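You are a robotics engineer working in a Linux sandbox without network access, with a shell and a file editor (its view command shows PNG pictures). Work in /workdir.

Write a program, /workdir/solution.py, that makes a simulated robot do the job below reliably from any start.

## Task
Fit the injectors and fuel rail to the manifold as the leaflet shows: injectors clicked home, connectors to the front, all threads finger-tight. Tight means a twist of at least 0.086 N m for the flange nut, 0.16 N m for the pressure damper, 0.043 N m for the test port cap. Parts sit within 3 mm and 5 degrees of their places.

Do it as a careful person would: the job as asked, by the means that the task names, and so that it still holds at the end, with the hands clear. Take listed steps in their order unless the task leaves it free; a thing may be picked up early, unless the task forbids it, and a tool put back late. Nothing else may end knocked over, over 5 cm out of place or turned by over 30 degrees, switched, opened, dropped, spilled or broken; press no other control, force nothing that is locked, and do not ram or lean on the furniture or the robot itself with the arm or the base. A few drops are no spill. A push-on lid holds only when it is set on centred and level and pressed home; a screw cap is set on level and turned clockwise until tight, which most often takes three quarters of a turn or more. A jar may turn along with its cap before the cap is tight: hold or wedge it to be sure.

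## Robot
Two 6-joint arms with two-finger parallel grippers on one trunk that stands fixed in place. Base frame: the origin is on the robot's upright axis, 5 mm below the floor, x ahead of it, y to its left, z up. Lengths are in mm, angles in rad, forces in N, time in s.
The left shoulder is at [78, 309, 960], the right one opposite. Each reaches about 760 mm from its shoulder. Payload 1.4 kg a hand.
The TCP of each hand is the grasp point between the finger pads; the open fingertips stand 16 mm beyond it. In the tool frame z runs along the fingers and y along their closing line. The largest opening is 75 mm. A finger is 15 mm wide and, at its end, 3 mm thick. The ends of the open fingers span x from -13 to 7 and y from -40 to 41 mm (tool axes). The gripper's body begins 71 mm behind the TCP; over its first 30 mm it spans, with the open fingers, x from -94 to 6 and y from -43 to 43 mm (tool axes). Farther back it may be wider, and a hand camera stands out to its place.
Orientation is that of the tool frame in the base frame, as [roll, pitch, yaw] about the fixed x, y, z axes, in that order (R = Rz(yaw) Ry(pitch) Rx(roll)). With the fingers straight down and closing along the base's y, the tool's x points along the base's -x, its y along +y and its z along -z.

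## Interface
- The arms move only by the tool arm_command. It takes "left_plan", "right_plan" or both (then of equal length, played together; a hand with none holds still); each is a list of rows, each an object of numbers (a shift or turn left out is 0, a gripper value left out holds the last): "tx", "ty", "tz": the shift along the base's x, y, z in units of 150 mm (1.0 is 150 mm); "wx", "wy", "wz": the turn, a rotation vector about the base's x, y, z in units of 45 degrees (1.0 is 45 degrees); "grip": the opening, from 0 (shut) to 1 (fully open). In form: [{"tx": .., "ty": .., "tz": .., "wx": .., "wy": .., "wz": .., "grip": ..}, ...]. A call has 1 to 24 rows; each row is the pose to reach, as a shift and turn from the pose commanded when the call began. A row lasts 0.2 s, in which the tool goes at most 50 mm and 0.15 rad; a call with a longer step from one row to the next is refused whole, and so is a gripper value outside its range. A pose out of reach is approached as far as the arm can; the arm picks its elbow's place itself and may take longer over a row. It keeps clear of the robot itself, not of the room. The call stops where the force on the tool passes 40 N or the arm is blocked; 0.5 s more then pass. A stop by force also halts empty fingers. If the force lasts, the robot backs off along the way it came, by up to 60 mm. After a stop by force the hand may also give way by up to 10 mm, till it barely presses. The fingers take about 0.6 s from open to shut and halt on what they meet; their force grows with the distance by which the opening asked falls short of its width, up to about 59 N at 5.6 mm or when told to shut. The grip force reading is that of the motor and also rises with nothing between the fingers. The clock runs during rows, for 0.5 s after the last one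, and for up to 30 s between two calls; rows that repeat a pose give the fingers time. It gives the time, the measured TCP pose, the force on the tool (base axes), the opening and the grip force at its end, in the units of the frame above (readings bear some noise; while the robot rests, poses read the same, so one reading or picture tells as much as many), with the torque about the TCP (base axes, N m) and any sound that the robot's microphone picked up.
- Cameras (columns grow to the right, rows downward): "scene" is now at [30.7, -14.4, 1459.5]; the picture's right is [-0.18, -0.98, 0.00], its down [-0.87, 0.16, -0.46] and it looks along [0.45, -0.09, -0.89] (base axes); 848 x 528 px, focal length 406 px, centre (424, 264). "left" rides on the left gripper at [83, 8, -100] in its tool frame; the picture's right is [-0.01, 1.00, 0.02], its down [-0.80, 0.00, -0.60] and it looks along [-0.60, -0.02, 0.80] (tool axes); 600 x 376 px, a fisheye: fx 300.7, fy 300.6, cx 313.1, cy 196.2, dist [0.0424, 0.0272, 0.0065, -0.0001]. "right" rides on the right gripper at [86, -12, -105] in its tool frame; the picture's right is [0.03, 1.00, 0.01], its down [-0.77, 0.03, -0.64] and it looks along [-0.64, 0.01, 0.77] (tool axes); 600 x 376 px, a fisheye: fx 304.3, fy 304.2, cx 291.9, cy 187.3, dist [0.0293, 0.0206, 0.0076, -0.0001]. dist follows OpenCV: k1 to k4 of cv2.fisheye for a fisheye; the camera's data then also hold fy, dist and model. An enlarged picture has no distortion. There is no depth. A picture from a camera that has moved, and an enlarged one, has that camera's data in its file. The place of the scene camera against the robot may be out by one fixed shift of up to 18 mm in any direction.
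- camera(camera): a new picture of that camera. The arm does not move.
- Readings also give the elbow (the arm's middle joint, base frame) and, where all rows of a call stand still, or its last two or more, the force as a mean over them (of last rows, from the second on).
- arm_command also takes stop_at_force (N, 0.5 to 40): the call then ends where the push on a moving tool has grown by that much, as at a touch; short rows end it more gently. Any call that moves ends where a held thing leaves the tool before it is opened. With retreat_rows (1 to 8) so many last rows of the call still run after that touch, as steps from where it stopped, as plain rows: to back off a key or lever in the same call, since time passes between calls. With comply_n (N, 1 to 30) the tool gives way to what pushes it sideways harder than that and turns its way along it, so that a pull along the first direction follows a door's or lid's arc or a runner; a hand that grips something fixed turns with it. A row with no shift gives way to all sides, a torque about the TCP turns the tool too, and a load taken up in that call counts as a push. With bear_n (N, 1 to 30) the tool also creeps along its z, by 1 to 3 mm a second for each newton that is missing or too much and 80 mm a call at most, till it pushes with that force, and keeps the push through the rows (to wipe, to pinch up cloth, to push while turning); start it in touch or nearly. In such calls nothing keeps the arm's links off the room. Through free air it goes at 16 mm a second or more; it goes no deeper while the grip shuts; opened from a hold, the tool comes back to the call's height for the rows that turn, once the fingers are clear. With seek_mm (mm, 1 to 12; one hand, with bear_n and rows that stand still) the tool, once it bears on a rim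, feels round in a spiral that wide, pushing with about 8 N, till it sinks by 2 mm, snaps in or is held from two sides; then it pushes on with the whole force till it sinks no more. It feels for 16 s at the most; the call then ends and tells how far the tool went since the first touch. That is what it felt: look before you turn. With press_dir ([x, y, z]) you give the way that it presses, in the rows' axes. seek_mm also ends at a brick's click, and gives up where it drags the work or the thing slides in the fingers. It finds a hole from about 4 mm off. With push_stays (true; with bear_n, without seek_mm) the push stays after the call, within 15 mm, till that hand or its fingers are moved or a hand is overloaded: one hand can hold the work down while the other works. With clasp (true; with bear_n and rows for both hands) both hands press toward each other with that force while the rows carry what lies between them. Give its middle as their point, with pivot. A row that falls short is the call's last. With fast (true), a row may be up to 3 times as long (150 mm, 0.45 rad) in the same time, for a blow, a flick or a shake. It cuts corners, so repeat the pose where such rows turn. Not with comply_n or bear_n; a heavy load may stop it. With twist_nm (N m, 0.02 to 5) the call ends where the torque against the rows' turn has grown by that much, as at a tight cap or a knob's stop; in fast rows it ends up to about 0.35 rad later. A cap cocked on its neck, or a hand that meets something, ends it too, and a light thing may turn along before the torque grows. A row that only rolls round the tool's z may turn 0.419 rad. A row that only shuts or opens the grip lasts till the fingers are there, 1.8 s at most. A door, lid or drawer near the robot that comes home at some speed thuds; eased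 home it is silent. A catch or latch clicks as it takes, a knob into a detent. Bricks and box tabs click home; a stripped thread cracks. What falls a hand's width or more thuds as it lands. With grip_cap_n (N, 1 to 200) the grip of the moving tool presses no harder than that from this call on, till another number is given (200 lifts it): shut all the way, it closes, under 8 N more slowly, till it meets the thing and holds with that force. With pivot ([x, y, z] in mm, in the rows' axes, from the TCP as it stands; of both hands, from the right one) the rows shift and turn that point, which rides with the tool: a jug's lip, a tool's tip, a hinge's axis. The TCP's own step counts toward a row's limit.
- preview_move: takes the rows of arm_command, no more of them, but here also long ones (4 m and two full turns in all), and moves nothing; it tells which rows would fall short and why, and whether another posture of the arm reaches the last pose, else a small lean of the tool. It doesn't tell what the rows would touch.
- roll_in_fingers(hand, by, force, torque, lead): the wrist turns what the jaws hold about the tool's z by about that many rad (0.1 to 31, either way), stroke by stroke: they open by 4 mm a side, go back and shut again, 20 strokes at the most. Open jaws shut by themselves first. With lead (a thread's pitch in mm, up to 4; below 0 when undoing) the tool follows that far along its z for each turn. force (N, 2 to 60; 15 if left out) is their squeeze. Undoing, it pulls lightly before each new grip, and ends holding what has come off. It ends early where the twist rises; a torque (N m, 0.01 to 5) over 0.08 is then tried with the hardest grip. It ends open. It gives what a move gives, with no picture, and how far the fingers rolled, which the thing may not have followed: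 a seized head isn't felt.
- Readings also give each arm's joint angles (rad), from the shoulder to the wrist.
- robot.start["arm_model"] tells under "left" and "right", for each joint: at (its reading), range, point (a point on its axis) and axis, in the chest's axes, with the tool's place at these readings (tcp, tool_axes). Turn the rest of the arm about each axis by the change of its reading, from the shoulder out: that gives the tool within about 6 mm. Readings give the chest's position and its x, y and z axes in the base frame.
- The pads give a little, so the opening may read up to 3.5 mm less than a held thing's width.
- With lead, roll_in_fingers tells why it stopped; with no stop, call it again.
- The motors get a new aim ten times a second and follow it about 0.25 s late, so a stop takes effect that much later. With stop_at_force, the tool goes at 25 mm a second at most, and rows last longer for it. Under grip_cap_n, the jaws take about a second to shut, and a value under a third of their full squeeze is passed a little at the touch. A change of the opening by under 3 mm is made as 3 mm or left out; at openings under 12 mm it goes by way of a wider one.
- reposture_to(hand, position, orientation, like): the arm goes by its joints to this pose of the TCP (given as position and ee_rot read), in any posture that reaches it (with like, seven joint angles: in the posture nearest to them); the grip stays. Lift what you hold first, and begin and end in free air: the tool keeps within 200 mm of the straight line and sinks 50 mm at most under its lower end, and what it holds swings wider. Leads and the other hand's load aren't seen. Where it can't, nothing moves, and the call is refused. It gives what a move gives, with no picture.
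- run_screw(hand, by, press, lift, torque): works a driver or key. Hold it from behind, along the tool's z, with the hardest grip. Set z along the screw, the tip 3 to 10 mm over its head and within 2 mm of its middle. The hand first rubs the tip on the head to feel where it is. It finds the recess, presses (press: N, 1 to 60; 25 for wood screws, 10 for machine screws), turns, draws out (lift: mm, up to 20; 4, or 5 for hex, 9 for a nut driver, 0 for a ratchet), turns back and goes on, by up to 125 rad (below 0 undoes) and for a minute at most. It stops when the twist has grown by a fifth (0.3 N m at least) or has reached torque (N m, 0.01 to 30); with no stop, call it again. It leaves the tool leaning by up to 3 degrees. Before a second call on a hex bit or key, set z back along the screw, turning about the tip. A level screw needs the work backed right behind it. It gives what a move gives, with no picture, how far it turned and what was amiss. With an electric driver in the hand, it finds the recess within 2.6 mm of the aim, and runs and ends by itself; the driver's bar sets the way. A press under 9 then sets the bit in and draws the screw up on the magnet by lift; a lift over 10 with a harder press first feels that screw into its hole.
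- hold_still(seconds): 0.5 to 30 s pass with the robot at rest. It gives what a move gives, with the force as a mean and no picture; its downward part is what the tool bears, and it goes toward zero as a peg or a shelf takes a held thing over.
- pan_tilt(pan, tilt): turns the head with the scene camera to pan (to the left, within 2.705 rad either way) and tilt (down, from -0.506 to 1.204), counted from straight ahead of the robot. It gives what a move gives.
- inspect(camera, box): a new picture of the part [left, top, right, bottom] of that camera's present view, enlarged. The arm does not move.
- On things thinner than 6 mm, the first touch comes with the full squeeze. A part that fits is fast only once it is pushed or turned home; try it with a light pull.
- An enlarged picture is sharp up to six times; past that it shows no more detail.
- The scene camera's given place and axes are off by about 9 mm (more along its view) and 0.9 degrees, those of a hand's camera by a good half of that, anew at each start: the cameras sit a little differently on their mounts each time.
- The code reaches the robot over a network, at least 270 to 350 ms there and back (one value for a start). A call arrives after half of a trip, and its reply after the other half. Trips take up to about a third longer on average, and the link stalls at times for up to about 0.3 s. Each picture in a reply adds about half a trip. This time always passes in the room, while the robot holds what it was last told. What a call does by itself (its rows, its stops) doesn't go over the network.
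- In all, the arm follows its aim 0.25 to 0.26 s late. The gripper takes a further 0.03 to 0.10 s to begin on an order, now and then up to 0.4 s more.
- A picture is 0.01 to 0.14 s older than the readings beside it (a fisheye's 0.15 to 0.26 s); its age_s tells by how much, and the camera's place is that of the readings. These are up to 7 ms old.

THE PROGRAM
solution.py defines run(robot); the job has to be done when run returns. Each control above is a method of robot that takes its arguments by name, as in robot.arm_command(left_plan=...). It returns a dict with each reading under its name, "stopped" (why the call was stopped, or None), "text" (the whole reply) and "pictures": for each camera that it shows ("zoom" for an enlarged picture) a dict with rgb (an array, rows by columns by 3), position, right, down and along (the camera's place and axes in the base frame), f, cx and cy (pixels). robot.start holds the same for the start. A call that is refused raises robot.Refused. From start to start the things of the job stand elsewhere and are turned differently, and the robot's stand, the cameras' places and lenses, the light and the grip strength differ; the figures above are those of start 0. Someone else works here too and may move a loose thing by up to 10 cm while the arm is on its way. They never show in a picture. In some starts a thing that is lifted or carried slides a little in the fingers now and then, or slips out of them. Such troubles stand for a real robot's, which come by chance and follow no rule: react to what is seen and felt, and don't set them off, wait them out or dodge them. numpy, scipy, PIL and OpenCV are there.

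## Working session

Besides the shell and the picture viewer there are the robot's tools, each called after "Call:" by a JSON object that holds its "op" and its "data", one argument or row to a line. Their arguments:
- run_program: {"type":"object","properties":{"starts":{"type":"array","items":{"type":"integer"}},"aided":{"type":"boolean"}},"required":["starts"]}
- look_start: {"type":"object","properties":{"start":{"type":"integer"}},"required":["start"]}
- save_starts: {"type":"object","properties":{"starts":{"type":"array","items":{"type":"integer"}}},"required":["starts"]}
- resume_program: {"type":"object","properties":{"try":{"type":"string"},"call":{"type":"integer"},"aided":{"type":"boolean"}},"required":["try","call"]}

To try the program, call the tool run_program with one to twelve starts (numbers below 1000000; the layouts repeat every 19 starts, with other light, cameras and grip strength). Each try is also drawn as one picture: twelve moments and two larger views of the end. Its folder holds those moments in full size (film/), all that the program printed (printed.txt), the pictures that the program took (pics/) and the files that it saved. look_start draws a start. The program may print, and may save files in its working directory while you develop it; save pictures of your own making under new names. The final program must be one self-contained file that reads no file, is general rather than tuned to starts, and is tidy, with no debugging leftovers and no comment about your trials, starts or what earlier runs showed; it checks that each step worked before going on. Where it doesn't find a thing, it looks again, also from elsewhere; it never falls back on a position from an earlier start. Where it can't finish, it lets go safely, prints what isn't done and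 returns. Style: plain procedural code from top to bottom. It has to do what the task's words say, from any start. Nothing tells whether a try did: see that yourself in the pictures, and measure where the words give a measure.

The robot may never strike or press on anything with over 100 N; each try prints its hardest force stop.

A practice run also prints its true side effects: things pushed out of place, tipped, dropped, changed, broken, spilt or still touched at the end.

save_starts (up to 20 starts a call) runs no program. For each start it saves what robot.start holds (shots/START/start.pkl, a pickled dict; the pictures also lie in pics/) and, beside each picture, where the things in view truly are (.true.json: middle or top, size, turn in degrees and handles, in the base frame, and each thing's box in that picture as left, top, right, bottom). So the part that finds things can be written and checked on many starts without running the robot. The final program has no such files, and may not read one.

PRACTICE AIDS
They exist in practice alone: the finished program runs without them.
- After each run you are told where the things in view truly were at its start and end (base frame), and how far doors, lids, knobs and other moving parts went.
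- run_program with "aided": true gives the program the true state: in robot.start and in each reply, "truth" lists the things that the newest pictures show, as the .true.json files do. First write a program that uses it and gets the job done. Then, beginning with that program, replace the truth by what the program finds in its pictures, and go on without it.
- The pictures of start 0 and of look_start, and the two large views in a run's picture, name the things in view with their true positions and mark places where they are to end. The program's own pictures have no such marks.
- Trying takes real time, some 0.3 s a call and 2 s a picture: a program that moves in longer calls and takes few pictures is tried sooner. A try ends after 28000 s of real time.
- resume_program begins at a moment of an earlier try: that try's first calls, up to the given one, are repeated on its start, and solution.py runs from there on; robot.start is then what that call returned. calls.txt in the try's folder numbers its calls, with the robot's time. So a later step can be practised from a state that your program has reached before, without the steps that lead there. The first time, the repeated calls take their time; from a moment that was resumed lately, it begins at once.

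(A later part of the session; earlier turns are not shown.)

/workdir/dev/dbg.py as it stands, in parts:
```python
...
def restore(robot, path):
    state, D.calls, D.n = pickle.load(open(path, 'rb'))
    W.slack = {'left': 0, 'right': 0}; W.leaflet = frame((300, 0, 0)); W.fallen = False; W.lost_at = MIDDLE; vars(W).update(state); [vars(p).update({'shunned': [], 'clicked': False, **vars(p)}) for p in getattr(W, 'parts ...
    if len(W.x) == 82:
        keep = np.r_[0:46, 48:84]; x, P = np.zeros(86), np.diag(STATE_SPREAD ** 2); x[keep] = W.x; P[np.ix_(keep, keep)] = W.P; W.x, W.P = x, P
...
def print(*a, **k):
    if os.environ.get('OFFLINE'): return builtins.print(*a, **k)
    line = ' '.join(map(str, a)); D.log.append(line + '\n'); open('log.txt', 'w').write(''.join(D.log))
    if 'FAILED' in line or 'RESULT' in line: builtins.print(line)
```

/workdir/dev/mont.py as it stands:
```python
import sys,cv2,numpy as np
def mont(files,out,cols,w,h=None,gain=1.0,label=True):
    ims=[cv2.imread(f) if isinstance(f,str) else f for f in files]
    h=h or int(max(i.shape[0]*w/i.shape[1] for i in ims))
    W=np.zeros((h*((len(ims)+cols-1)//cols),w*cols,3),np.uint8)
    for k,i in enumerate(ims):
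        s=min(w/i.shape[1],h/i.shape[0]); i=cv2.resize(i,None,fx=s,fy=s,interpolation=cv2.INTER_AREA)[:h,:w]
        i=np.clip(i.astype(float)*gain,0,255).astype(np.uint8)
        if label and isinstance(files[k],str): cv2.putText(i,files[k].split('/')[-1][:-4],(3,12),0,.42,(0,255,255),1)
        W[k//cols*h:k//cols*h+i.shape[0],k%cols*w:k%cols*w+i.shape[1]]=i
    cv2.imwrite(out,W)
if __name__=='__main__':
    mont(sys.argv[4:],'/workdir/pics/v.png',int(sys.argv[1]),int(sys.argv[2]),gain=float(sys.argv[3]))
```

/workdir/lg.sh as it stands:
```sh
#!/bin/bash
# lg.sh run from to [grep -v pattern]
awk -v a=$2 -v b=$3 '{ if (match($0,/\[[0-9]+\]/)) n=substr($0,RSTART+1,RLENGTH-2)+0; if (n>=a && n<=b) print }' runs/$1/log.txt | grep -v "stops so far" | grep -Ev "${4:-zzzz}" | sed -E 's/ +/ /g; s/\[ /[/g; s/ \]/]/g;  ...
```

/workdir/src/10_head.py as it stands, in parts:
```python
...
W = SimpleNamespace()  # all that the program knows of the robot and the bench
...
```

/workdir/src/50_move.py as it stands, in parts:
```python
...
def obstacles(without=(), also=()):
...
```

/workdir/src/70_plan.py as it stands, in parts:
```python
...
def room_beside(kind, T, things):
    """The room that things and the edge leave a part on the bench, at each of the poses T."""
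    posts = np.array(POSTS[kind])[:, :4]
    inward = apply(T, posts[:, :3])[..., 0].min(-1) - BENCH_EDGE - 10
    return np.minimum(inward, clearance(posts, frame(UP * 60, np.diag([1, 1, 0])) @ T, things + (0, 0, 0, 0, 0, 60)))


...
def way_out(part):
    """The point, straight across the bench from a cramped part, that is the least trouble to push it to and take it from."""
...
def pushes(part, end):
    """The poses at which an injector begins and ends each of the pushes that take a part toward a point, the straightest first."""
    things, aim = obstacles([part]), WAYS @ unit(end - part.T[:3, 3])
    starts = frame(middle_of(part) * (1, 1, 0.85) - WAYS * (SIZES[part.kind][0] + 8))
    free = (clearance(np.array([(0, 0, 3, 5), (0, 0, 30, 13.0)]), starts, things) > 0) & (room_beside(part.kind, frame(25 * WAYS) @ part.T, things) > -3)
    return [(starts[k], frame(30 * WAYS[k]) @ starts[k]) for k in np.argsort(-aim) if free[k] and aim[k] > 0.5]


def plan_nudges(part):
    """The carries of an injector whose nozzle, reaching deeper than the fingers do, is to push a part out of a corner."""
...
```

```bash
cd /workdir && cat src/65_find.py src/60_see.py
```

```text
# ---------------------------------------------------------------- finding things

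# The colour of each kind and its spread: red less green, blue less green and brightness, as logarithms.
OPPONENTS = np.array([[1, -1, 0], [0, -1, 1], [1 / 3, 1 / 3, 1 / 3]])
COLOURS = {'injector': ((0.52, -0.52, 4.2), (0.13, 0.2, 0.3)), 'damper': ((0.19, -0.82, 4.5), (0.1, 0.2, 0.35)),
           'cap': ((-0.3, 0.37, 4.25), (0.2, 0.13, 0.4)), 'spacer': ((0.35, -0.32, 3.9), (0.1, 0.12, 0.28)),
           'seal': ((0.03, -0.08, 3.7), (0.08, 0.08, 0.2)), 'nut': ((0.04, -0.1, 4.4), (0.08, 0.08, 0.35))}
BENCH_EDGE = -201
PLAN = np.stack(np.meshgrid(np.arange(BENCH_EDGE + 6, 330, 3.0), np.arange(-591, 592, 3.0), [0.0], indexing='ij'), -1)[:, :, 0]


def grid_of_frames(xs, ys, yaws):
    x, y, yaw = (v.ravel() for v in np.meshgrid(xs, ys, yaws))
    return frame(np.c_[x, y, 0 * x], rz(yaw))


def means_under(pic, image, frames, points):
    """The mean of an image under the points, for each of the frames that carry them."""
    u, v = np.clip(project(pic, apply(frames, points).reshape(-1, 3)).round(), 0, np.array(image.shape[::-1]) - 1).astype(int).T
    return image[v, u].reshape(len(frames), -1).mean(1)


def plate_guesses(pic):
    """The likeliest poses of the manifold, from its blue plate, in a picture whose pose is given in the base frame."""
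    red, blue, _ = np.moveaxis(tones(pic) @ OPPONENTS.T, -1, 0)
    blueness = cv2.GaussianBlur(np.clip(4 * (blue - red - 0.1), 0, 1), (0, 0), 2.5)
    frames = raised(grid_of_frames(np.arange(200, 700, 12), np.arange(-480, 481, 16), np.arange(-64, 65, 4) * DEG), W.x[2])
    rim = [(-24, y, 7) for y in range(-180, 181, 40)] + [(x, y, 7) for x in (0, 35, 70) for y in (-184, 184)] + [(72, y, 7) for y in (-88, 0, 88)]
    around = [(-60, y, 0) for y in (-150, 0, 150)] + [(x, y, 0) for x in (-24, 70) for y in (-225, 225)] + [(15, y, 18) for y in (-110, 0, 110)]
    frames = frames[np.argsort(means_under(pic, blueness, frames, around) - means_under(pic, blueness, frames, rim))]
    for _ in range(3):
        yield frames[0]
        frames = frames[norm(frames[:, :3, 3] - frames[0, :3, 3], axis=1) > 40]


def find_manifold():
    """Finds the bench frame with the scene camera, which turns about if it has to."""
    for pan in (None, -0.6, 0.6):
        if pan is not None:
            command('pan_tilt', pan=pan, tilt=1.0)
        W.lenses['scene'] = snap('scene')
        W.head = stated_pose(W.lenses['scene'])
        for guess in plate_guesses({**W.lenses['scene'], 'T': W.head}):
            W.x[:4] = *guess[:3, 3], heading(guess[:3, 0])
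            if learn(lambda x: eye('scene', x), MANIFOLD, snap('scene', np.array([10, 30, 30.0]), 340), MIDDLE, arm_solids(), 0.4):
                return
    raise Trouble('the manifold is not to be seen')


def find_leaflet(pic):
    """The pose of the leaflet, from its white margin against the bench."""
    white = tones(pic).min(2)
    sheet = frame(UP * 4, ry(-np.pi / 3))
    T = frame((240, 0, 0))
    for x, y, yaw, insets in ((8, 14, 2.5, (5, 13)), (1.5, 2, 0.5, (3, 7))):
        frames = T @ grid_of_frames(np.arange(-14, 15) * x, np.arange(-16, 17) * y, np.arange(-9, 10) * yaw * DEG)
        margin, beyond = ([p for d in np.multiply(insets, side) for p in [(d, y, 0) for y in np.linspace(-190, 190, 8)]
                           + [(x, s * (210 - d), 0) for x in (20, 60, 100, 140) for s in (-1, 1)]] for side in (1, -1))
        T = frames[np.argmax(means_under(pic, white, frames @ sheet, margin) - means_under(pic, white, frames @ sheet, beyond))]
    return T


def arm_solids():
    """Rough solids around both arms."""
    cube = np.array([(x, y, z) for x in (-1, 1) for y in (-1, 1) for z in (-1, 1)]) * 50
    solids = []
    for hand in SIDE:
        chain = [shoulder(hand) - UP * 60, shoulder(hand), W.reading[hand + '_elbow'], *apply(read_pose(hand), [(-44, 0, -220), (-20, 0, -30)])]
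        solids += [hull(apply(inv(bench()), np.r_[a + cube, b + cube])) for a, b in zip(chain, chain[1:])]
    return solids


def body_points(kind, T):
    radius, height = SIZES[kind]
    a = np.arange(40) * 2.4
    return apply(T, np.c_[0.7 * radius * np.cos(a), 0.7 * radius * np.sin(a), np.linspace(0.15, 0.95, 40) * height])


def rests(kind, fallen, propped):
    """The ways that a part can stand, lie if it may have fallen, and lean if it may be propped: its axes, and the spread of its turns about them."""
    lean, spin = (4, 16) if kind == 'injector' else (0.3, SPIN[kind])
    lean, slant = (12, 12) if propped else (lean, 7)
    ways = [(rz(yaw * DEG), (lean, lean, spin)) for yaw in {'injector': range(0, 360, 60), 'nut': (0, 30)}.get(kind, [0])]
    if fallen or kind == 'injector':
        tilts = (40, 75, 105, 140) if propped else {'nut': [106], 'damper': [76, 101]}.get(kind, [90])
        rolls = (83, 150, 210, 277) if kind == 'injector' else [30]
        ways += [(rz(k * np.pi / 6) @ ry(tilt * DEG) @ rz(roll * DEG), (slant, slant, spin)) for k in range(12) for tilt in tilts for roll in rolls]
        ways += [(rx(np.pi), (lean, lean, spin))] * (kind in THREADS)
    return ways


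def peaks(P, score, least):
    """The points of a grid at which a score peaks, the best first."""
    high = (score >= cv2.dilate(score, np.ones((11, 11)))) & (score > least)
    return P[high][np.argsort(-score[high])][:5]


def spots(kind, pic, solids):
    """Points over the bench where a picture has a kind's colour and edges that run all ways."""
    radius, height = SIZES[kind]
    P = PLAN + UP * min(0.8 * height, 30)
    uv = project(pic, P.reshape(-1, 3)).reshape(*P.shape[:2], 2)
    seen = shows(pic, P.reshape(-1, 3), solids).reshape(P.shape[:2])
    like = np.exp(-0.5 * (((lookup(tones(pic), uv) @ OPPONENTS.T - COLOURS[kind][0]) / COLOURS[kind][1]) ** 2).sum(-1))
    edges = lookup(cv2.GaussianBlur(np.maximum(np.dstack(edge_maps(pic, 1)[::2]) - 0.02, 0), (0, 0), 3), uv)
    near = cv2.GaussianBlur(np.dstack([seen, like, edges]) * seen[..., None], (0, 0), radius / 4)
    return peaks(P, np.sqrt(near[..., 1] * near[..., 2:].min(-1) / (near[..., 0] + 0.05)), 0.045)


def overview():
    """A picture of the manifold and all around it, with both arms out of the way."""
    for hand in SIDE:
        park(hand)
    return snap('scene', np.array([-20, 0, 20.0]), 460)


def changes(pic, level):
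    """How much an overview differs from the one before this step, at the points of the plan, raised to a level."""
    P = PLAN.reshape(-1, 3) + UP * level
    now, before = (lookup(tones(view), project({**view, 'T': pic['T']}, P).reshape(*PLAN.shape[:2], 2)) for view in (pic, W.before))
    seen = shows(pic, P, arm_solids(), 8).reshape(PLAN.shape[:2])
    return seen * np.clip(norm(now - before - np.median((now - before)[seen], axis=0), axis=2) - 0.2, 0, 1)


def changed_spots(kind, pic):
    """Points on the bench, or on what stands there, where an overview has changed as if a part of a kind lay there."""
    least, most = sorted(np.multiply(SIZES[kind], (1, 0.5)))
    changed, eye = changes(pic, least), pic['T'][:3, 3]
    for spot in peaks(PLAN + UP * least, np.sqrt(cv2.GaussianBlur(changed, (0, 0), 0.8)) * cv2.GaussianBlur(changed, (0, 0), most / 5), 0.008):
        line = spot + np.outer(np.arange(0, 200, 1.5), unit(eye - spot))
        yield line[np.argmax(~hidden(line + unit(eye - spot) * least, eye, scenery()) & vacant(line, 0.8 * least))]


def changed_bars(pic):
    """The middles and yaws of those bars, as long as the rail, along which an overview has changed the most."""
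    changed, yaws = np.sqrt(changes(pic, 25)), np.arange(-90, 90, 2) * DEG
    offsets = np.stack(np.meshgrid(*[np.arange(-210, 211, 3)] * 2, [0], indexing='ij'), -1)[:, :, 0]
    scores = []
    for yaw in yaws:
        across, along, _ = np.moveaxis(abs(offsets @ rz(yaw)), -1, 0)
        scores.append(cv2.filter2D(changed, -1, np.exp(-(across / 12) ** 2) * (1.0 * (along < 165) - 0.5 * (along < 210))))
    bars = peaks(np.dstack([PLAN + UP * 25, yaws[np.argmax(scores, axis=0)]]), np.max(scores, axis=0), -1)[:3]
    return np.r_[bars, bars + (0, 0, 0, np.pi)]


def fit_rail(pic, bars, solids):
    """The best fit of the rail, rolled any way, along one of some bars."""
    fits = []
    for *middle, yaw in bars:
        prior = loose((6, 12, 8), (2.5, 10, 1.5), rz(yaw))
        for R in rz(yaw) @ ry(np.arange(12) * np.pi / 6):
            fits.append((search(SHAPES['rail'], frame(middle - R @ UP * 24.5, R), [pic], prior, np.array(middle), solids, 1), prior))
    fits.sort(key=lambda entry: -merit(entry[0]))
    return max((search(SHAPES['rail'], fit.T, [pic], prior * 0.7, apply(fit.T, UP * 24.5), solids) for fit, prior in fits[:4]), key=merit)


def merit(fit):
    return fit.quality * fit.count ** 0.3


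def identify(kind, pic, spot, solids, fallen):
    """The best fit of a part of a kind in line with a spot, with its score and the share of the part that is in view."""
    shape, (radius, height), eye = SHAPES[kind], SIZES[kind], pic['T'][:3, 3]
    propped, solids = fallen and not vacant(spot, max(radius, height / 2)), in_line(solids, eye, spot, radius + height)
    fits = []
    for R, turns in rests(kind, fallen, propped):
        middle = R @ UP * 0.58 * height
        level = middle[2] - (shape['edges'][:, 0] @ R[2]).min()
        point = spot + (eye - spot) * (max(level, propped * spot[2]) - spot[2]) / (eye[2] - spot[2])
        prior = loose((radius / 2, radius / 2, 3 if propped else 0.7), 0) + loose(0, turns, R)
        fits.append((search(shape, frame(point - middle, R), [pic], prior, point, solids, 1), prior, point))
    fits.sort(key=lambda entry: -merit(entry[0]))
    fit = max((search(shape, fit.T, [pic], prior * 0.7, point, solids, 2) for fit, prior, point in fits[:3]), key=merit)
    P = body_points(kind, fit.T)
    seen = shows(pic, P, solids)
    fit.kind, fit.share, fit.score, fit.middle = kind, seen.mean(), 0, P.mean(0)
    coloured = P[16:26][seen[16:26]] if kind == 'injector' else P[seen]
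    bolt = kind == 'nut' and norm(RACK_BOLTS - fit.middle[:2], axis=1).min() < 12
    if len(coloured) and fit.count > 15 and vacant(fit.middle, 1.5) and not bolt:
        colour = OPPONENTS @ np.median(lookup(tones(pic), project(pic, coloured)[None])[0], axis=0)
        fit.score = fit.quality - 0.01 * (((colour - COLOURS[kind][0]) / COLOURS[kind][1]) ** 2).sum()
    DEBUG('identify', fit, pic)
    return fit


def vacant(P, margin=4):
    """Whether a point, or each of many, is over the bench with so much room around it."""
    return (P[..., 0] > BENCH_EDGE) & np.all([(P @ planes[:, :3].T + planes[:, 3]).max(-1) > margin for planes, _, _ in scenery() + STAND], axis=0)


def missing(kind=None):
    return [part for part in W.parts if part.T is None and kind in (None, part.kind) and all(part is not held for held in W.held.values())]


def search_holders(pic, own):
    """Places the missing parts that stand in the rack or on the rail's stand; own are the robot's solids, which hide things."""
    for kind, place in [('rail', RAIL_STAND)] + [('injector', (x, y, 5)) for x, y in RACK_HOLES]:
        if missing(kind) and all(part.T is None or norm(part.T[:3, 3] - place) > 10 for part in W.parts):
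            fit = fit_kind(kind, frame(place), pic, loose((2, 2, 0.7), (1, 1, SPIN[kind])), place + UP * 12, own + scenery(), 2)
            if fit.quality > 0.42 and fit.count > 100:
                missing(kind)[0].T = fit.T


def search_picture(pic, own, fallen):
    """Places the missing parts that a picture plainly shows, and gives the fits that need a closer look."""
    leads = []
    for kind in COLOURS:
        for spot in spots(kind, pic, own + scenery()) if missing(kind) else []:
            if missing(kind) and vacant(spot):
                fit = identify(kind, pic, spot, own + scenery(), fallen)
                if fit.score > 0.46 and fit.share > 0.7 and fit.T[2, 2] > 0.99 and kind != 'injector':
                    missing(kind)[0].T = fit.T
                elif fit.score > 0.34:
                    leads.append(fit)
    return leads


def next_patch(cells, near):
    """The cells to look at next: a picture's worth, from the one closest to the point near."""
    first = cells[norm(cells - near, axis=1).argmin()]
    middle = cells[norm(cells - first, axis=1) < 190].mean(0)
    return first, cells[norm(cells - middle, axis=1) < max(140, norm(first - middle) + 1)]


def look_closely(part, T, fallen):
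    """Has a close look at where a missing part may be, and places it if it is there."""
    hand, middle = face(body_points(part.kind, T)), body_points(part.kind, T).mean(0)
    if hand and part.kind == 'rail':
        fit = fit_rail(snap(hand), [(*apply(T, UP * 24.5), heading(T[:3, 1]) - np.pi / 2)], own_hand(hand) + scenery())
        part.T = fit.T if fit.quality > 0.4 else None
    elif hand:
        fit = identify(part.kind, snap(hand, middle, 70 + SIZES[part.kind][1]), middle, blockers(hand) + scenery(), fallen)
        part.T = fit.T if fit.score > (0.36 if part.kind == 'injector' or not fallen else 0.43) and fit.share > 0.4 else None


def search_changes(part):
    """Looks for a lost part wherever the bench has changed since this step began."""
    pic = overview()
    if part.kind == 'rail':
        leads = [fit_rail(pic, changed_bars(pic), arm_solids() + scenery()).T] * 2
    else:
        leads = [frame(spot - UP * SIZES[part.kind][1] / 2) for spot in changed_spots(part.kind, pic)]
    for T in leads:
        if part.T is None:
            look_closely(part, T, True)


def survey(near, fallen=False):
    """Looks for the missing parts, from near a point outward: with the scene camera, then with the hands' where that does not see."""
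    for hand in SIDE:
        park(hand)
    for point in ((-100, 20, 30), (20, 245, 40)):
        if missing('rail') or missing('injector'):
            search_holders(snap('scene', np.array(point), 260), arm_solids())
    cells = PLAN[3::8, ::8].reshape(-1, 3) + UP * 8
    reached = np.min([norm((apply(bench(), cells) - shoulder(hand))[:, :2], axis=1) for hand in SIDE], axis=0) < 750
    cells = cells[reached & (clearance(np.zeros((1, 4)), frame(cells), FIXED) > 6)]
    in_view = shows({**W.lenses['scene'], 'T': eye('scene')}, cells, arm_solids() + scenery(), 12)
    leads = []
    for by_hand, cells in ((False, cells[in_view]), (True, cells[~in_view]), (True, cells[in_view])):
        for _ in range(16):
            while by_hand and leads:
                lead = leads.pop(np.argmax([lead.score for lead in leads]))
                if missing(lead.kind) and vacant(lead.middle):
                    look_closely(missing(lead.kind)[0], lead.T, fallen)
            if not missing() or not len(cells):
                break
            first, patch = next_patch(cells, near)
            camera = face(patch) if by_hand else 'scene'
            cells = cells[norm(cells - first, axis=1) > 40]
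            if camera:
                pic, own = snap(camera, patch.mean(0), 300), own_hand(camera) if by_hand else arm_solids()
                leads += search_picture(pic, own, fallen)
                cells = cells[~shows(pic, cells, own + scenery(), 20)]


# ---------------------------------------------------------------- looking

MIDDLE = np.array([40, 0, 40.0])  # of the manifold
LANDMARKS = np.array([(x, y, 55.0) for x in (0, 90) for y in BOSSES])
SPIN = {'seal': 0.01, 'spacer': 0.01, 'cap': 0.01, 'nut': 20, 'damper': 20, 'injector': 3, 'rail': 1}  # doubt of a turn about the axis


def placed(parts):
    return [moved(SHAPES[part.kind], part.T) for part in parts if part.T is not None]


def middle_of(part, T=None):
    return apply(part.T if T is None else T, (0, 0, SIZES[part.kind][1] / 2))


def grounded(kind, T):
    """The poses T of a part, each taken up or down till the part rests on the bench."""
    return raised(T, -(T[..., 2, :3] @ SHAPES[kind]['edges'][:, 0].T).min(-1, keepdims=True) - T[..., 2, 3:])


def on_bench(part):
    return part.T[2, 3] < grounded(part.kind, part.T)[2, 3] + 3 and (part.kind != 'injector' or lean_of(part.T) > 45)


def scenery(at=np.inf):
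    """The solids of all that stands on the bench, but for a part that has its middle at the given point."""
    others = [part for part in W.parts if part.T is not None and norm(middle_of(part) - at) > 6]
    return sum([shape['solids'] for shape in [MANIFOLD, moved(LEAFLET, W.leaflet)] + placed(others)], [])


def blockers(hand, without=None):
    """All that hides things from a hand's camera, but for the manifold and the part without."""
    solids = own_hand(hand) + sum([shape['solids'] for shape in placed(part for part in W.parts if part is not without)], [])
    if W.held[hand] and W.held[hand] is not without:
        solids += moved(SHAPES[W.held[hand].kind], tool(hand) @ W.held[hand].in_hand)['solids']
    return solids


def take_bearings(hand, pivot):
    """Learns from a picture of the manifold where the hand is."""
    pic, drift, kept = snap(hand), drift_of(hand), W.P.copy()
    for doubt in (0, 5):
        W.P[drift, drift] += (doubt * DRIFT) ** 2
        if learn(lambda x: eye(hand, x), MANIFOLD, pic, pivot, blockers(hand), 0.38):
            return True
    W.P = kept
    return False


def view_poses(hand, target, farthest, floor):
    """Random poses that a hand can take, clear of all things and of the height floor, with its camera toward target."""
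    azimuth, lean, tilt, right, down, distance = W.random.uniform((-np.pi, -0.7, -0.5, -0.5, -0.4, 130), (np.pi, 0.7, 0.9, 0.5, 0.05, farthest), (2500, 6)).T
    R = rz(azimuth) @ rx(lean) @ ry(-tilt) @ DOWN
    sight = apply(mount(hand), unit(np.c_[right, down, np.ones(len(R))]) * distance[:, None])
    T = frame(target - np.einsum('nij,nj->ni', R, sight), R)
    T = T[strain(hand, T) < 1.5]
    return T[room_for(hand, carried_points(hand, 75), T, np.r_[obstacles(), [(200, 0, 400, 700, 0, floor)]]) > 12]


def shares_seen(hand, T, P, solids, wide):
    """For each of the poses T, the share of the points that a hand's camera sees, out to so wide a view."""
    carried = apply(inv(T), P).reshape(-1, 3)
    x, y, z = apply(inv(mount(hand)), carried).T
    part = W.held[hand]
    own = join(finger_shape(opening(hand)), moved(SHAPES[part.kind], part.in_hand)) if part else finger_shape(75)
    seen = (abs(x) < wide * z) & (abs(y) < 0.58 * z) & ~hidden(carried, mount(hand)[:3, 3], own['solids'] + [PALM])
    seen[seen] = ~hidden(np.tile(P, (len(T), 1))[seen], np.repeat((T @ mount(hand))[:, :3, 3], len(P), 0)[seen], solids)
    return seen.reshape(len(T), len(P)).mean(1)


def face(P, hands=None):
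    """Takes a hand to where its camera sees the points well, and the manifold too. Tells which hand, if any can."""
    options = []
    for hand in hands or [hand for hand in SIDE if W.held[hand]] or W.hands:
        T = view_poses(hand, P.mean(0), 400, 80 if missing('injector') else 40)
        if len(T):
            sight = (T @ mount(hand))[:, :3, 3] - P.mean(0)
            share = shares_seen(hand, T, P[::1 + len(P) // 25], scenery(at=P.mean(0)), 0.7)
            worth = 3 * share + shares_seen(hand, T, LANDMARKS, [], 1.2) + unit(sight)[:, 2] - norm(sight, axis=1) / 300 - 0.3 * strain(hand, T)
            options += [(worth.max(), hand, T[worth.argmax()])] * int(share.max() > 0.15)
    if not options:
        return None
    _, hand, T = max(options, key=lambda option: option[0])
    travel(hand, T, None if W.held[hand] else 75)
    take_bearings(hand, P.mean(0))
    return hand


def calibrate(hand):
    """Learns how the camera sits from its own fingers, and the joints' errors from views of the manifold. Tells whether it could."""
    T = np.concatenate([view_poses(hand, MIDDLE + (0, y, 0), 560, 110) for y in (-120, 0, 120)])
    T = T[shares_seen(hand, T, LANDMARKS, [], 1) > 0.6]
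    if len(T) < 10:
        return False
    distance = norm((T @ mount(hand))[:, :3, 3] - MIDDLE, axis=1)
    views = rough_joints(hand, T[distance < max(340, np.percentile(distance, 30))])
    for width in (20, 45, 75):
        set_jaws(hand, width)
        learn(lambda x: mount(hand, x), finger_shape(opening(hand)), snap(hand, tool(hand)[:3, 3], 60 + width), np.zeros(3), [PALM])
    bent, straight = views[views[:, 2] >= min(0.85, np.median(views[:, 2]))], views[views[:, 2] < 0.62]
    chosen = [bent[norm(bent - np.median(bent, axis=0), axis=1).argmin()]]
    for _ in range(4):
        chosen.append(bent[np.min([norm(bent - q, axis=1) for q in chosen], axis=0).argmax()])
    if len(straight):
        chosen += [straight[straight[:, 0].argmin()], straight[straight[:, 0].argmax()]]
    good = 0
    for q in chosen:
        travel(hand, q)
        good += take_bearings(hand, MIDDLE)
    return good >= 3


def close_up(hand, part, T):
    return snap(hand) if part.kind == 'rail' else snap(hand, middle_of(part, T), 50 + SIZES[part.kind][1])


def locate(hand, part, mm, lean, spin=1.0, least=0.35):
    """Fits a part that rests somewhere, within so many mm and degrees of its last place. Tells whether it is there."""
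    spread = loose(mm, 0) + loose(0, (lean, lean, spin * SPIN[part.kind]), part.T[:3, :3])
    pic = close_up(hand, part, part.T)
    fit = fit_kind(part.kind, grounded(part.kind, part.T) if part.kind in LOW and on_bench(part) else part.T, pic, spread, middle_of(part), blockers(hand, part) + MANIFOLD['solids'])
    DEBUG('locate', fit, part, pic)
    if fit.quality > least and fit.count > 25:
        part.T = fit.T
        return True
    return False


def held_pose(hand):
    return tool(hand) @ W.held[hand].in_hand


def locate_in_hand(hand):
    """Fits the part that a hand holds, which may have slid from where it was gripped. Tells whether it was made out."""
    part, T = W.held[hand], tool(hand)
    shape, pic, solids = SHAPES[part.kind], close_up(hand, part, held_pose(hand)), blockers(hand, part) + MANIFOLD['solids']
    if part.kind == 'seal':  # it squashes in the grip
        across = part.gripped[1, :3]
        shape = moved(shape, frame(R=np.eye(3) - np.outer(across, across) * (1 - min(1, (opening(hand) + 0.3) / 21.9))))
    sight = unit(PAD - mount(hand)[:3, 3])
    shallow = np.eye(6)
    shallow[:3, :3] -= 0.85 * np.outer(sight, sight) * (part.kind in LOW)  # the size of a small part does not tell how far off it is

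    def within(mm, degrees):
        spread = np.kron(np.eye(2), T[:3, :3]) @ shallow @ loose((mm, 0.4, mm), (0.7, degrees, 0.7))
        spin = np.r_[0, 0, 0, held_pose(hand)[:3, 2]] * min(SPIN[part.kind], 2.5 * mm) * DEG
        return search(shape, T @ part.gripped, [pic], np.linalg.cholesky(spread @ spread.T + np.outer(spin, spin)), apply(T, PAD), solids)

    fits = near, slid = within(1, 2), within(4, 10)
    fit = slid if slid.quality > near.quality + 0.06 else near
    if fit is slid and fit.quality > 0.3:
        part.gripped = inv(T) @ fit.T
    turn = plug_turn(fit.T, pic, solids) if part.kind == 'injector' else 0
    if abs(turn) > 4 * DEG:
        part.gripped = inv(T) @ fit.T @ frame(R=rz(turn))
        fit = within(1, 2)
    DEBUG('held', fit, part, pic, shape, fits)
    if fit.quality > 0.3 and fit.count > 25:
        part.in_hand = inv(T) @ fit.T
        return True
    return False
```

```bash
cd /workdir && ./lg.sh 052_start143 270 345 | head -90
```

```text
[270] text: right hand out of reach, approached as far as the arm can: row 1 (row 1: joint 4 at its end (1 is at the shoulder); short by 4.0 mm and 0.0 rad)
[270] glide force [8.3 -0.6 14.2] short [4.8 1.6 4.0 -0.4 3.4 0.4] q [0.2 1.3 0.4 1.4 1.5 0.3]
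[271] text: right hand out of reach, approached as far as the arm can: row 2 (row 2: joint 4 at its end (1 is at the shoulder); short by 10.0 mm and 0.0 rad)
[272] text: right hand out of reach, approached as far as the arm can: row 2 (row 2: joint 4 at its end (1 is at the shoulder); short by 12.0 mm and 0.0 rad)
[273] text: right hand out of reach, approached as far as the arm can: row 2 (row 2: joint 4 at its end (1 is at the shoulder); short by 9.0 mm and 0.0 rad)
 [277] held seal o46 q=0.25/0.2 n=563 [-0.4 -0.1 -0.0 0.0 -2.2 0.1] w 16.2 
[277] hover err [17. 0.8 -14.4 -3.4 -1.4 0.0]
 [282] held seal o47 q=0.27/0.2 n=554 [-0.1 0.3 -0.3 0.0 -1.4 0.1] w 16.2 
[282] hover err [-0.7 1.1 -4.8 0.2 0.1 -0.]
 [285] held seal o48 q=0.28/0.2 n=553 [-0.3 0.3 -0.1 -0.0 -1.7 -0.] w 16.2 
[285] hover err [0.7 0.0 -2.4 -0.1 0.0 0.]
[286] bear 5 {} pad [-0.8 -130.7 55.9] F [0.1 -1.6 6.4] w 16.2 g 38.1 part [-0.8 -130.9 46.5] axis [-0.1 -0.5]
 [290] locate seal o49 q=0.4 n=489 [0.0 -0.0 0.3 0.2 0.1 0.] [0.0 -132.0 47.7]
[290] CHECK seal [0.0 -132.0 47.7] tilt [0.1 -0.2] yaw -60.1 TRUE [0.0 -132.1] foot 48 yaw -101
[290] CHECKPOINT 04 real 510
[293] PLAN spacer [118.5 -119.9 0.0] -> [59.9 -239.9 0.0] right cost 49.9 width 25.8 tilts 24 24 az 36 6 SHIFT real 535
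 [298] locate spacer o50 q=0.5 n=384 [-0.2 1.2 0.0 0.1 0.2 -0.] [118.3 -118.6 0.0]
[302] stopped: stopped in row 3 (right hand): the force on the tool passed its limit at 52 N (the readings are from after the stop)
[302] glide force [-2.1 1.8 15.3] short [7.7 -0.7 -51.9 0.9 0.5 -0.5] q [0.3 1.1 0.6 0.8 1.6 -0.4]
[303] glide force [-11.5 0.9 35.2] short [4.2 0.1 -17.2 0.3 -0.5 -0.4] q [0.3 1.1 0.6 0.8 1.6 -0.4]
Trouble: the hand was stopped short of the spacer
[303] TROUBLE the hand was stopped short of the spacer ['fetch_early:1935', 'bring:1876', 'take_hold:1654']
[303] PLAN spacer [118.3 -118.6 0.0] -> [59.8 -239.9 0.0] right cost 53.0 width 25.8 tilts 24 24 az 46 46 SHIFT real 569
 [307] locate spacer o51 q=0.5 n=306 [0.4 1.1 -1.7 -0.0 -0.2 0.] [118.7 -117.4 -1.6]
[311] stopped: stopped in row 3 (right hand): the force on the tool passed its limit at 52 N (the readings are from after the stop)
[311] glide force [-0.5 1.5 15.] short [6.6 6.8 -54.3 2.6 1.2 0.3] q [0.3 1.0 0.8 0.7 1.6 -0.6]
[312] stopped: stopped in row 3 (right hand): the force on the tool passed its limit at 40 N (the readings are from after the stop)
[312] glide force [-5.9 0. 13.8] short [-0.3 8.0 -32.4 3. 1.4 0.3] q [0.3 1.0 0.8 0.7 1.7 -0.6]
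Trouble: the hand was stopped short of the spacer
[312] TROUBLE the hand was stopped short of the spacer ['fetch_early:1935', 'bring:1876', 'take_hold:1654']
[312] PLAN spacer [118.7 -117.4 -1.6] -> [59.9 -239.9 0.0] right cost 54.1 width 25.8 tilts 26 26 az 47 27 SHIFT real 599
 [316] locate spacer o52 q=0.4 n=343 [0.4 -0.5 1.4 0.1 -0.0 -0.] [119.2 -117.9 -0.1]
[320] stopped: stopped in row 3 (right hand): the force on the tool passed its limit at 55 N (the readings are from after the stop)
[320] glide force [-2.8 0.8 15.4] short [5.9 1.1 -50.0 0.7 0.7 0.3] q [0.3 1.0 0.9 0.6 1.6 -0.6]
[321] glide force [-13.8 -2.2 36.4] short [1.8 2.2 -15.1 0.8 -0.2 0.2] q [0.3 1.0 0.9 0.6 1.6 -0.6]
Trouble: the hand was stopped short of the spacer
[321] TROUBLE the hand was stopped short of the spacer ['fetch_early:1935', 'bring:1876', 'take_hold:1654']
[321] PLAN spacer [119.2 -117.9 -0.1] -> [59.9 -239.9 0.0] right cost 54.9 width 25.8 tilts 28 28 az 42 42 SHIFT real 629
 [325] locate spacer o53 q=0.5 n=321 [-0.5 -1.7 -0.1 -0.1 0.2 0.] [118.6 -119.6 -0.2]
[329] stopped: stopped in row 3 (right hand): the force on the tool passed its limit at 51 N (the readings are from after the stop)
[329] glide force [-2.7 0.8 15.7] short [4.2 -1.3 -50.2 1.2 1.4 -0.2] q [0.3 1. 0.9 0.6 1.6 -0.5]
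[330] glide force [-10.8 -0.6 36.8] short [-0.1 0.1 -15.8 0.6 0.1 -0.3] q [0.3 1.0 0.9 0.6 1.6 -0.5]
Trouble: the hand was stopped short of the spacer
[330] TROUBLE the hand was stopped short of the spacer ['fetch_early:1935', 'bring:1876', 'take_hold:1654']
[330] PLAN spacer [118.6 -119.6 -0.2] -> [38. -88. 103.4] left cost inf width 30 tilts 44 44 az 0 0 final real 655
Trouble: there is no grip for the spacer
[330] TROUBLE there is no grip for the spacer ['fetch_early:1935', 'bring:1872', 'plan_next:1553']
[330] PLAN spacer [118.6 -119.6 -0.2] -> [59.9 -240.0 0.0] right cost 57.4 width 25.8 tilts 29 29 az 42 62 SHIFT real 677
 [334] locate spacer o54 q=0.5 n=331 [-0.5 0.2 0.2 -0.0 0.1 0.] [118.0 -119.4 0.0]
[338] stopped: stopped in row 3 (right hand): the force on the tool passed its limit at 50 N (the readings are from after the stop)
[338] glide force [-2.8 0.5 14.6] short [9.1 9.0 -54.4 3.3 1.1 0.5] q [0.3 0.9 1.0 0.5 1.6 -0.5]
[339] stopped: stopped in row 3 (right hand): the force on the tool passed its limit at 45 N (the readings are from after the stop)
[339] glide force [-1.8 1.4 15.5] short [1.2 10.2 -32.0 3.8 0.6 0.5] q [0.3 0.9 1.0 0.6 1.7 -0.5]
Trouble: the hand was stopped short of the spacer
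[339] TROUBLE the hand was stopped short of the spacer ['fetch_early:1935', 'bring:1876', 'take_hold:1654']
Giving up: a step went wrong too often
Not fitted: injector, injector, injector, injector, spacer, spacer, rail, nut, nut, cap, damper
[341] END seal [0.2 -44.7 48.2] TRUE [0.1 -43.9] foot 48 yaw 73
[341] END seal [0.0 -132.0 47.7] TRUE [0.0 -132.1] foot 48 yaw -101
[341] END seal [0.1 132.1 48.1] TRUE [-0.5 132.5] foot 48 yaw 162
[341] END seal [0.2 44.2 49.1] TRUE [0.3 44.2] foot 49 yaw 13
[341] CHECKPOINT end real 698
[341] RESULT home 4 real 698 cpu 111 robot 643.0 troubles 8
```

```bash
cd /workdir && cat dev/lib.py | head -60; ls runs/052_start143 | grep -v '^o' | head -30; cat src/50_move.py
```

```text
import os; os.environ["OFFLINE"]="1"
import glob,json
for f in sorted(glob.glob('/workdir/src/[1-8]*.py'))+['/workdir/dev/dbg.py']: exec(compile(open(f).read(),f,'exec'))
import sys; sys.path.insert(0,'/workdir/dev')
from mont import mont
def loadpic(path):
    c=json.load(open(path[:-4]+'.json')); c['rgb']=cv2.imread(path)[:,:,::-1].copy(); c['T']=stated_pose(c); return c
def drawn(pic,shape,solids=(),gain=1.4,spacing=5,im=None,col=(0,255,0)):
    if im is None: im=np.ascontiguousarray(np.clip(pic['rgb'][:,:,::-1]*float(gain),0,255).astype(np.uint8))
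    P=outline(shape,pic,solids,spacing)[0]
    if len(P):
        for u,v in project(pic,P): im[int(round(v)),int(round(u))]=col
    return im
def survey_data(n):
    restore(SimpleNamespace(start=None),f'/workdir/data/cal{n}.pkl')
    d=pickle.load(open(f'/workdir/data/survey{n}.pkl','rb'))
    for p in d['pics']: p['rgb']=cv2.imdecode(p.pop('jpg'),1)
    return d
def pics_of(run):
    """call number -> picture path"""
    fs=sorted([f for f in glob.glob(f'/workdir/runs/{run}/pics/*.png') if not os.path.basename(f).startswith('000_')],key=lambda f:int(os.path.basename(f).split('_')[0]))
    cs=[int(l.split()[0]) for l in open(f'/workdir/runs/{run}/calls.txt') if l.split()[3] in ('camera','inspect','pan_tilt')]
    return dict(zip(cs,fs))
def fat(p): p=dict(p); p['rgb']=cv2.imdecode(p.pop('jpg'),1); return p
def drop_data(run,n):
    restore(SimpleNamespace(start=None),f'/workdir/runs/{run}/ck_d{n:02d}.pkl')
    d=pickle.load(open(f'/workdir/runs/{run}/drop{n:02d}.pkl','rb'))
    d['before'],d['after']=fat(d['before']),fat(d['after']); d['pics']=[(fat(p),own) for p,own in d['pics']]
    d['true']=[(apply(inv(D.M),t['centre']),t) for t in d['new'] if KINDS.get(t['name'])==d['kind']]
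    return d
def drop_full(run,n):
    d=drop_data(run,n); ps=pics_of(run); ks=[k for k in sorted(ps) if k<=D.calls and ps[k].endswith('scene.png')]
    a,b=loadpic(ps[ks[-2]]),loadpic(ps[ks[-1]]); a['T']=b['T']=eye('scene'); W.before=a; d['full']=b
    return d
ALLDROPS=[(os.path.basename(os.path.dirname(f)),int(f[-6:-4])) for f in sorted(glob.glob('/workdir/runs/050_*/drop*.pkl'))]
calls.txt
ck_00.pkl
ck_01.pkl
ck_02.pkl
ck_03.pkl
ck_04.pkl
ck_end.pkl
film
film.png
log.txt
pics
printed.txt
s_end.jpg
solution.py
# ---------------------------------------------------------------- room to move

# Upright prisms with round corners: middle x and y, half lengths of the inner rectangle, radius of the corners, top.
FIXED = np.array([(39, 0, 70, 195, 0, 8), (20, 0, 26, 160, 12, 19), (97.1, 0, 5.1, 161, 0, 70), (97.1, 0, 3, 159, 0, 72.8)]
                 + [(18.7, 245, 90, 18.3, 0, 23.5), (18.7, 245, 105, 8, 0, 5), (-106, -10, 20, 83, 0, 5)] + [(-106, y, 19, 7, 0, 40) for y in (-71, 51)]
                 + [(x, y, 0, 0, 6.5, z + 6) for x, y, z in BOLTS]
                 + [row for y in BOSSES for row in [(0, y, 0, 0, 15, BOSS_TOP), (68, y, 24, 0, 18, 67), (45, y, 0, 0, 18, 55)]]
                 + [row for x, y in STUDS for row in [(x, y, 0, 0, 10.5, POST_TOP), (x, y, 0, 0, 4, STUD_TOP)]])
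# Upright posts that cover a part: a point of the part, a radius, and how far the top is over that point.
POSTS = {kind: [(0, 0, height / 2, radius, height / 2)] for kind, (radius, height) in SIZES.items()}
POSTS['injector'] = [(0, 0, 8, 8, 5), (0, 0, 26, 10.6, 10.6), (0, 0, 42, 10.6, 10.6), (0, 0, 56, 7, 7), (0, 0, 66, 7, 7), (18, 0, 45, 9, 8)]
POSTS['rail'] = ([(0, y, 24.5, 12, 10) for y in range(-150, 151, 12)] + [(x, y, 31, 13, 3) for x in (22, 38) for y in (-88, 88)]
                 + [(0, -136, 40, 7, 6.5), (0, 130, 40, 4, 6), (0, 168, 24.5, 8, 8), (0, 182, 24.5, 7, 5)])


def obstacles(without=(), also=()):
    rows = []
    for part in W.parts + list(also):
        if part.T is not None and not any(part is other for other in without):
            for *point, radius, over in POSTS[part.kind]:
                x, y, z = apply(part.T, point)
                if part.T[2, 2] < 0.9 and part.kind != 'injector':
                    radius, over = np.hypot(radius, over), radius
                rows.append((x, y, 0, 0, radius, z + over))
    return np.r_[FIXED, np.reshape(rows, (-1, 6))]


def hand_points(width):
    """Points on a hand, in the tool's frame, each with the room that it is to be given."""
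    points = []
    for z in [16, 12, 8, 3, -3, -10, -18, -26, -34, -42, -50, -58, -66]:
        back, outer = np.interp(z, [-50, -42, -30, -12, 16], [-93, -65, -46, -30, -5]), np.interp(z, [-55, -12, 16], [24, 6.6, 2])
        for x in np.linspace(back, 7, 3 + int((16 - z) / 9)):
            points += [(x, s * (width / 2 + y), z, max(0, 5 - z) / 15) for s in (-1, 1) for y in (0, outer)]
    points += [(x, y, -73, 6) for x in np.linspace(-92, 4, 8) for y in np.linspace(-1, 1, 7) * max(41, width / 2 + 22)]
    points += [(x, y, -88, 8) for x in (-90, -44, 2) for y in (-39, 0, 39)] + [(-86, 0, -104, 22)]
    points += [(-44, 0, z, 34) for z in range(-105, -190, -20)]
    points += [(x, 0, -122, 11) for x in range(-10, 75, 12)] + [(84, y, -122, 19) for y in (-11, 11)]
    return np.array(points)


# Balls that cover the motors at the wrist, in the frame of the link that bears them.
WRIST = np.array([(x, y, z, 25) for x in (-78, -52) for y in (-14, 14) for z in (-14, 14)]
                 + [(x, y, z, 27) for x in (-14, 14) for y in (-22, 22) for z in (-90, -58, -20)], float)


def wrist_frame(hand, T):
    """The frame of the wrist's link for each of the tool's frames T."""
    middle = apply(T, (-44, 0, -166.7))
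    swing = heading((middle - apply(inv(bench()), shoulder(hand))).T).T
    return frame(middle, rz(swing) @ ry(np.arctan2(np.cos(swing) * T[..., 0, 2] + np.sin(swing) * T[..., 1, 2], T[..., 2, 2])))


def clearance(points, T, things):
    """How much more room than they need the points have, up to 20 mm, when carried by each of the frames T."""
    P = apply(T, points[:, :3]).astype(np.float32)
    x, y, z = np.moveaxis(apply(bench().astype(np.float32), P), -1, 0).reshape(3, -1)
    trunk = np.maximum(np.maximum(x - 184, z - 905), abs(y) - 470)
    x, y, z = np.moveaxis(apply(inv(W.leaflet).astype(np.float32), P), -1, 0).reshape(3, -1)
    leaflet = np.maximum(np.maximum(0.5 * z - 0.87 * x, z - 262), abs(y) - 210) - 5
    x, y, z = np.moveaxis(P, -1, 0).reshape(3, -1)
    room = np.minimum(z, np.minimum(trunk, leaflet))
    reach = np.resize(points[:, 3].astype(np.float32) + 20, len(x))
    for mx, my, hx, hy, radius, top in things if len(x) else []:
        if abs(np.clip(mx, x.min(), x.max()) - mx) < hx + radius + 60 and abs(np.clip(my, y.min(), y.max()) - my) < hy + radius + 60:
            i = np.flatnonzero((abs(x - np.float32(mx)) - reach < hx + radius) & (abs(y - np.float32(my)) - reach < hy + radius))
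            dx, dy, above = abs(x[i] - mx) - hx, abs(y[i] - my) - hy, z[i] - top
            aside = np.where((dx > 0) & (dy > 0), np.hypot(dx, dy), np.maximum(dx, dy)) - radius
            room[i] = np.minimum(room[i], np.where((aside > 0) & (above > 0), np.hypot(aside, above), np.maximum(aside, above)))
    return np.minimum((room.reshape(P.shape[:-1]) - points[:, 3]).min(-1), 20)


def room_for(hand, points, T, things):
    return np.minimum(clearance(points, T, things), clearance(WRIST, wrist_frame(hand, T), things))


def strain(hand, T):
    """How awkward each of the poses T is for an arm: 0 is easy, infinite is out of reach."""
    q = rough_joints(hand, T)
    spare = np.minimum(q - JOINT_RANGE[:, 0], JOINT_RANGE[:, 1] - q) - [0.1, 0.1, 0.45, 0.06, 0.3, 0.06]
    cost = (np.maximum(0, 1 - spare / 0.4) ** 2).sum(-1) + 0.3 * (q[..., 4] - np.pi / 2) ** 2
    return np.where(np.all(spare > 0, axis=-1), cost, np.inf)


# ---------------------------------------------------------------- moving

DOWN = np.diag([-1.0, 1, -1])
PAD = np.array([2.5, 0, 12])  # the point between the fingertips that a part is held at
LIFTS = np.r_[-120:-10:20, -8, 0, 8, 20:110:20, 130:290:30]


def row(step, width=None):
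    values = dict(zip(['tx', 'ty', 'tz', 'wx', 'wy', 'wz'], map(float, np.r_[step[:3] / 150, step[3:] / (np.pi / 4)])))
    return values if width is None else {**values, 'grip': float(np.clip(width / 75, 0, 1))}


def follow(hand, path, aim=None, **options):
    """Takes a hand through a list of joint readings, from where it is or from the aim that it has. Tells whether nothing stopped it."""
    poses = [read_pose(hand) if aim is None else forward(hand, aim)[0]] + [forward(hand, q)[0] for q in path]
    for k in range(0, len(path), 24):
        rows = [row(gap(poses[k], T)) for T in poses[k + 1:k + 25]]
        if command('arm_command', **{hand + '_plan': rows}, **options)['stopped']:
            return False
    return True


def glide(hand, T, within=2.0):
    """Takes a hand straight to T, and goes after what it falls short by. Tells whether it got there."""
    most = max(norm(push(hand)) + 8, 16)
    for attempt in range(4):
        q, short = joints_for(hand, T), gap(tool(hand), T)
        if attempt and max(norm(short[:3]), 100 * norm(short[3:]) - 1) < within + 0.15 * attempt:
            break
        swing = q[0] - W.slack[hand] - joints(hand)[0]
        q[0] += np.sign(swing) * PLAY if abs(swing) > PLAY / 3 else -W.slack[hand]
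        step = gap(read_pose(hand), forward(hand, q)[0])
        rows = int(np.clip(np.ceil(max(norm(step[:3]) / 15, norm(step[3:]) / 0.12)), 1, 24))
        stopped = command('arm_command', **{hand + '_plan': [row(step * k / rows) for k in range(1, rows + 1)]})['stopped']
        DEBUG('glide', hand, T)
        if stopped or norm(push(hand)) > most:
            return False
    return norm(gap(tool(hand), T)[:3]) < within + 3


def carried_points(hand, width):
    points, part = hand_points(width), W.held[hand]
    if part:
        corners = apply(part.in_hand, SHAPES[part.kind]['edges'][::9, 0])
        posts = np.array(POSTS[part.kind])
        points = np.r_[points, np.c_[corners, np.zeros(len(corners))], np.c_[apply(part.in_hand, posts[:, :3]), posts[:, 3:].min(1)]]
    return points


def rows_apart(A, B):
    """How many rows it takes from each of the frames A to those in B."""
    turn = np.arccos(np.clip(((A * B)[:, :3, :3].sum((1, 2)) - 1) / 2, -1, 1))
    return np.maximum(norm((A - B)[:, :3, 3], axis=1) / 42, turn / 0.135) + 1e-6


def ways_between(hand, q0, q1):
    """Joint readings that swing a tool round its shoulder from q0 to q1, by stage and by how much it is lifted."""
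    share = (1 - np.cos(np.linspace(0, np.pi, 8 + int(14 * norm((q1 - q0) * (2, 2, 1, 1, 1, 1)))))) / 2
    T = forward(hand, q0 + share[:, None] * (q1 - q0))[0]
    x, y, z = (T[[0, -1], :3, 3] - shoulder(hand)).T
    out, swing, up = (a + share * (b - a) for a, b in (np.hypot(x, y), np.arctan2(y, x), z))
    T[:, :3, 3] = shoulder(hand) + np.c_[out * np.cos(swing), out * np.sin(swing), up]
    return np.clip(inverse(hand, raised(T[:, None], LIFTS[:, None])), JOINT_RANGE[:, 0] + 0.03, JOINT_RANGE[:, 1] - 0.03)


def route(hand, q0, q1, points):
    """Joint readings, a row apart, that take the points on a hand from q0 to q1: slowly near things, and low with a part in the hand."""
    things, Q, carrying = obstacles(), ways_between(hand, q0, q1), W.held[hand] is not None
    a, b = KDTree(np.indices(Q.shape[:2]).reshape(2, -1).T).query_pairs(1.5, output_type='ndarray').T
    Q = Q.reshape(-1, 6)
    first, last = ends = list(LIFTS).index(0) + np.array([0, len(Q) - len(LIFTS)])
    Q[ends] = q0, q1
    T = tool_at(hand, Q, W.x)
    room = room_for(hand, points, T, things)
    cost = 1 + ((20 - room) / 4) ** 2 + 100 * np.maximum(0, -room) + carrying * np.maximum(0, T[:, 2, 3]) / 15
    graph = csr_matrix((rows_apart(T[a], T[b]) * (cost[a] + cost[b]), (a, b)), shape=(len(Q), len(Q)))
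    for _ in range(30):
        before, path = dijkstra(graph, False, first, True)[1], [last]
        while path[0] != first:
            path.insert(0, before[path[0]])
        q = np.concatenate([np.linspace(Q[i], Q[j], 4, endpoint=False) for i, j in zip(path, path[1:])] + [[q1]])
        poses = tool_at(hand, q, W.x)
        spare = room_for(hand, points, poses, things)
        needed = np.minimum(5, np.min(room[ends] - 1.5 + norm(poses[:, None, :3, 3] - T[ends, :3, 3], axis=2) / 20, axis=1))
        if np.all(spare >= needed):
            rows = np.r_[0, np.cumsum(rows_apart(poses[:-1], poses[1:]) / np.clip(spare[1:] / 18, 0.35, 0.6 if carrying else 1))]
            return np.transpose([np.interp(np.linspace(0, rows[-1], int(rows[-1]) + 2)[1:], rows, joint) for joint in q.T])
        for k in np.unique(np.flatnonzero(spare < needed) // 4):
            graph[min(path[k:k + 2]), max(path[k:k + 2])] += 1e4
    raise Trouble('no free way for the arm')


def swing_to(hand, q, width=None):
    if width is not None and opening(hand) > width + 3:
        set_jaws(hand, width)
    if not follow(hand, route(hand, joints(hand), q, carried_points(hand, opening(hand)))):
        raise Trouble('the arm was stopped on its way')
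    if width is not None and abs(opening(hand) - width) > 2:
        set_jaws(hand, width)


def park(hand):
    """Folds an arm away, out to its side."""
    q = inverse(hand, frame((130, 550 * SIDE[hand], 1030), rz(1.3 * SIDE[hand]) @ DOWN))
    if norm(joints(hand) - q) > 0.1:
        swing_to(hand, q)


def travel(hand, goal, width=None):
    """Takes a hand to the frame or joint readings goal, with the other arm out of the way."""
    park('left' if hand == 'right' else 'right')
    swing_to(hand, goal if goal.ndim == 1 else joints_for(hand, goal), width)


def set_jaws(hand, width, force=200):
    return command('arm_command', **{hand + '_plan': [row(np.zeros(6), width)]}, grip_cap_n=force)
```

```bash
cd /workdir && cat > dev/s1.py <<'E'
exec(open('/workdir/dev/lib.py').read())
for run in sys.argv[1:]:
    restore(SimpleNamespace(start=None),f'/workdir/runs/{run}/ck_04.pkl')
    for part in W.parts:
        if part.kind=='spacer' and part.T[0,3]>100 and abs(part.T[1,3])<200:
            things,end=obstacles([part]),way_out(part)
            print(run,part.T[:3,3].round(1),'end',end.round(1),'room',room_beside(part.kind,part.T,things).round(1),'hands',W.hands)
            ps=pushes(part,end); print(len(ps),[s[:3,3].round(0) for s,e in ps])
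            for c in plan_nudges(part): print('  ',c.hand,round(c.cost,1))
E
python dev/s1.py 052_start143 052_start124 052_start114 052_start133
```

```text
052_start143 [ 118.5 -120.     0. ] end [ 156.1 -133.6    0. ] room 0.2 hands ['left', 'right']
0 []
052_start124 [ 120.1 -117.9   -0. ] end [ 154.8 -137.9   -0. ] room 1.7 hands ['left', 'right']
1 [array([ 117., -101.,   11.])]
   right 9.6
   right 10.4
   right 11.3
   right 18.8
052_start114 [135.5  48.1  -0. ] end [186.9 109.4  -0. ] room 16.3 hands ['left', 'right']
6 [array([124.,  35.,  11.]), array([127.,  33.,  11.]), array([130.,  32.,  11.]), array([132.,  31.,  11.]), array([135.,  31.,  11.]), array([138.,  31.,  11.])]
   left 10.1
   left 9.8
   left 9.7
   left 9.8
   left 10.2
   left 9.9
   left 9.8
   left 9.8
   left 10.3
   left 10.0
   left 9.9
   left 10.0
052_start133 [136.3  48.6   0.4] end [187.7 109.9   0.4] room 17.1 hands ['left', 'right']
7 [array([125.,  35.,  11.]), array([128.,  34.,  11.]), array([123.,  37.,  11.]), array([130.,  32.,  11.]), array([133.,  32.,  11.]), array([136.,  31.,  11.]), array([139.,  32.,  11.])]
   left 10.1
   left 9.7
   left 9.7
   left 9.7
   left 10.2
   left 9.8
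   left 9.8
   left 9.8
   left 9.9
   left 9.7
   left 9.7
   left 9.7
```

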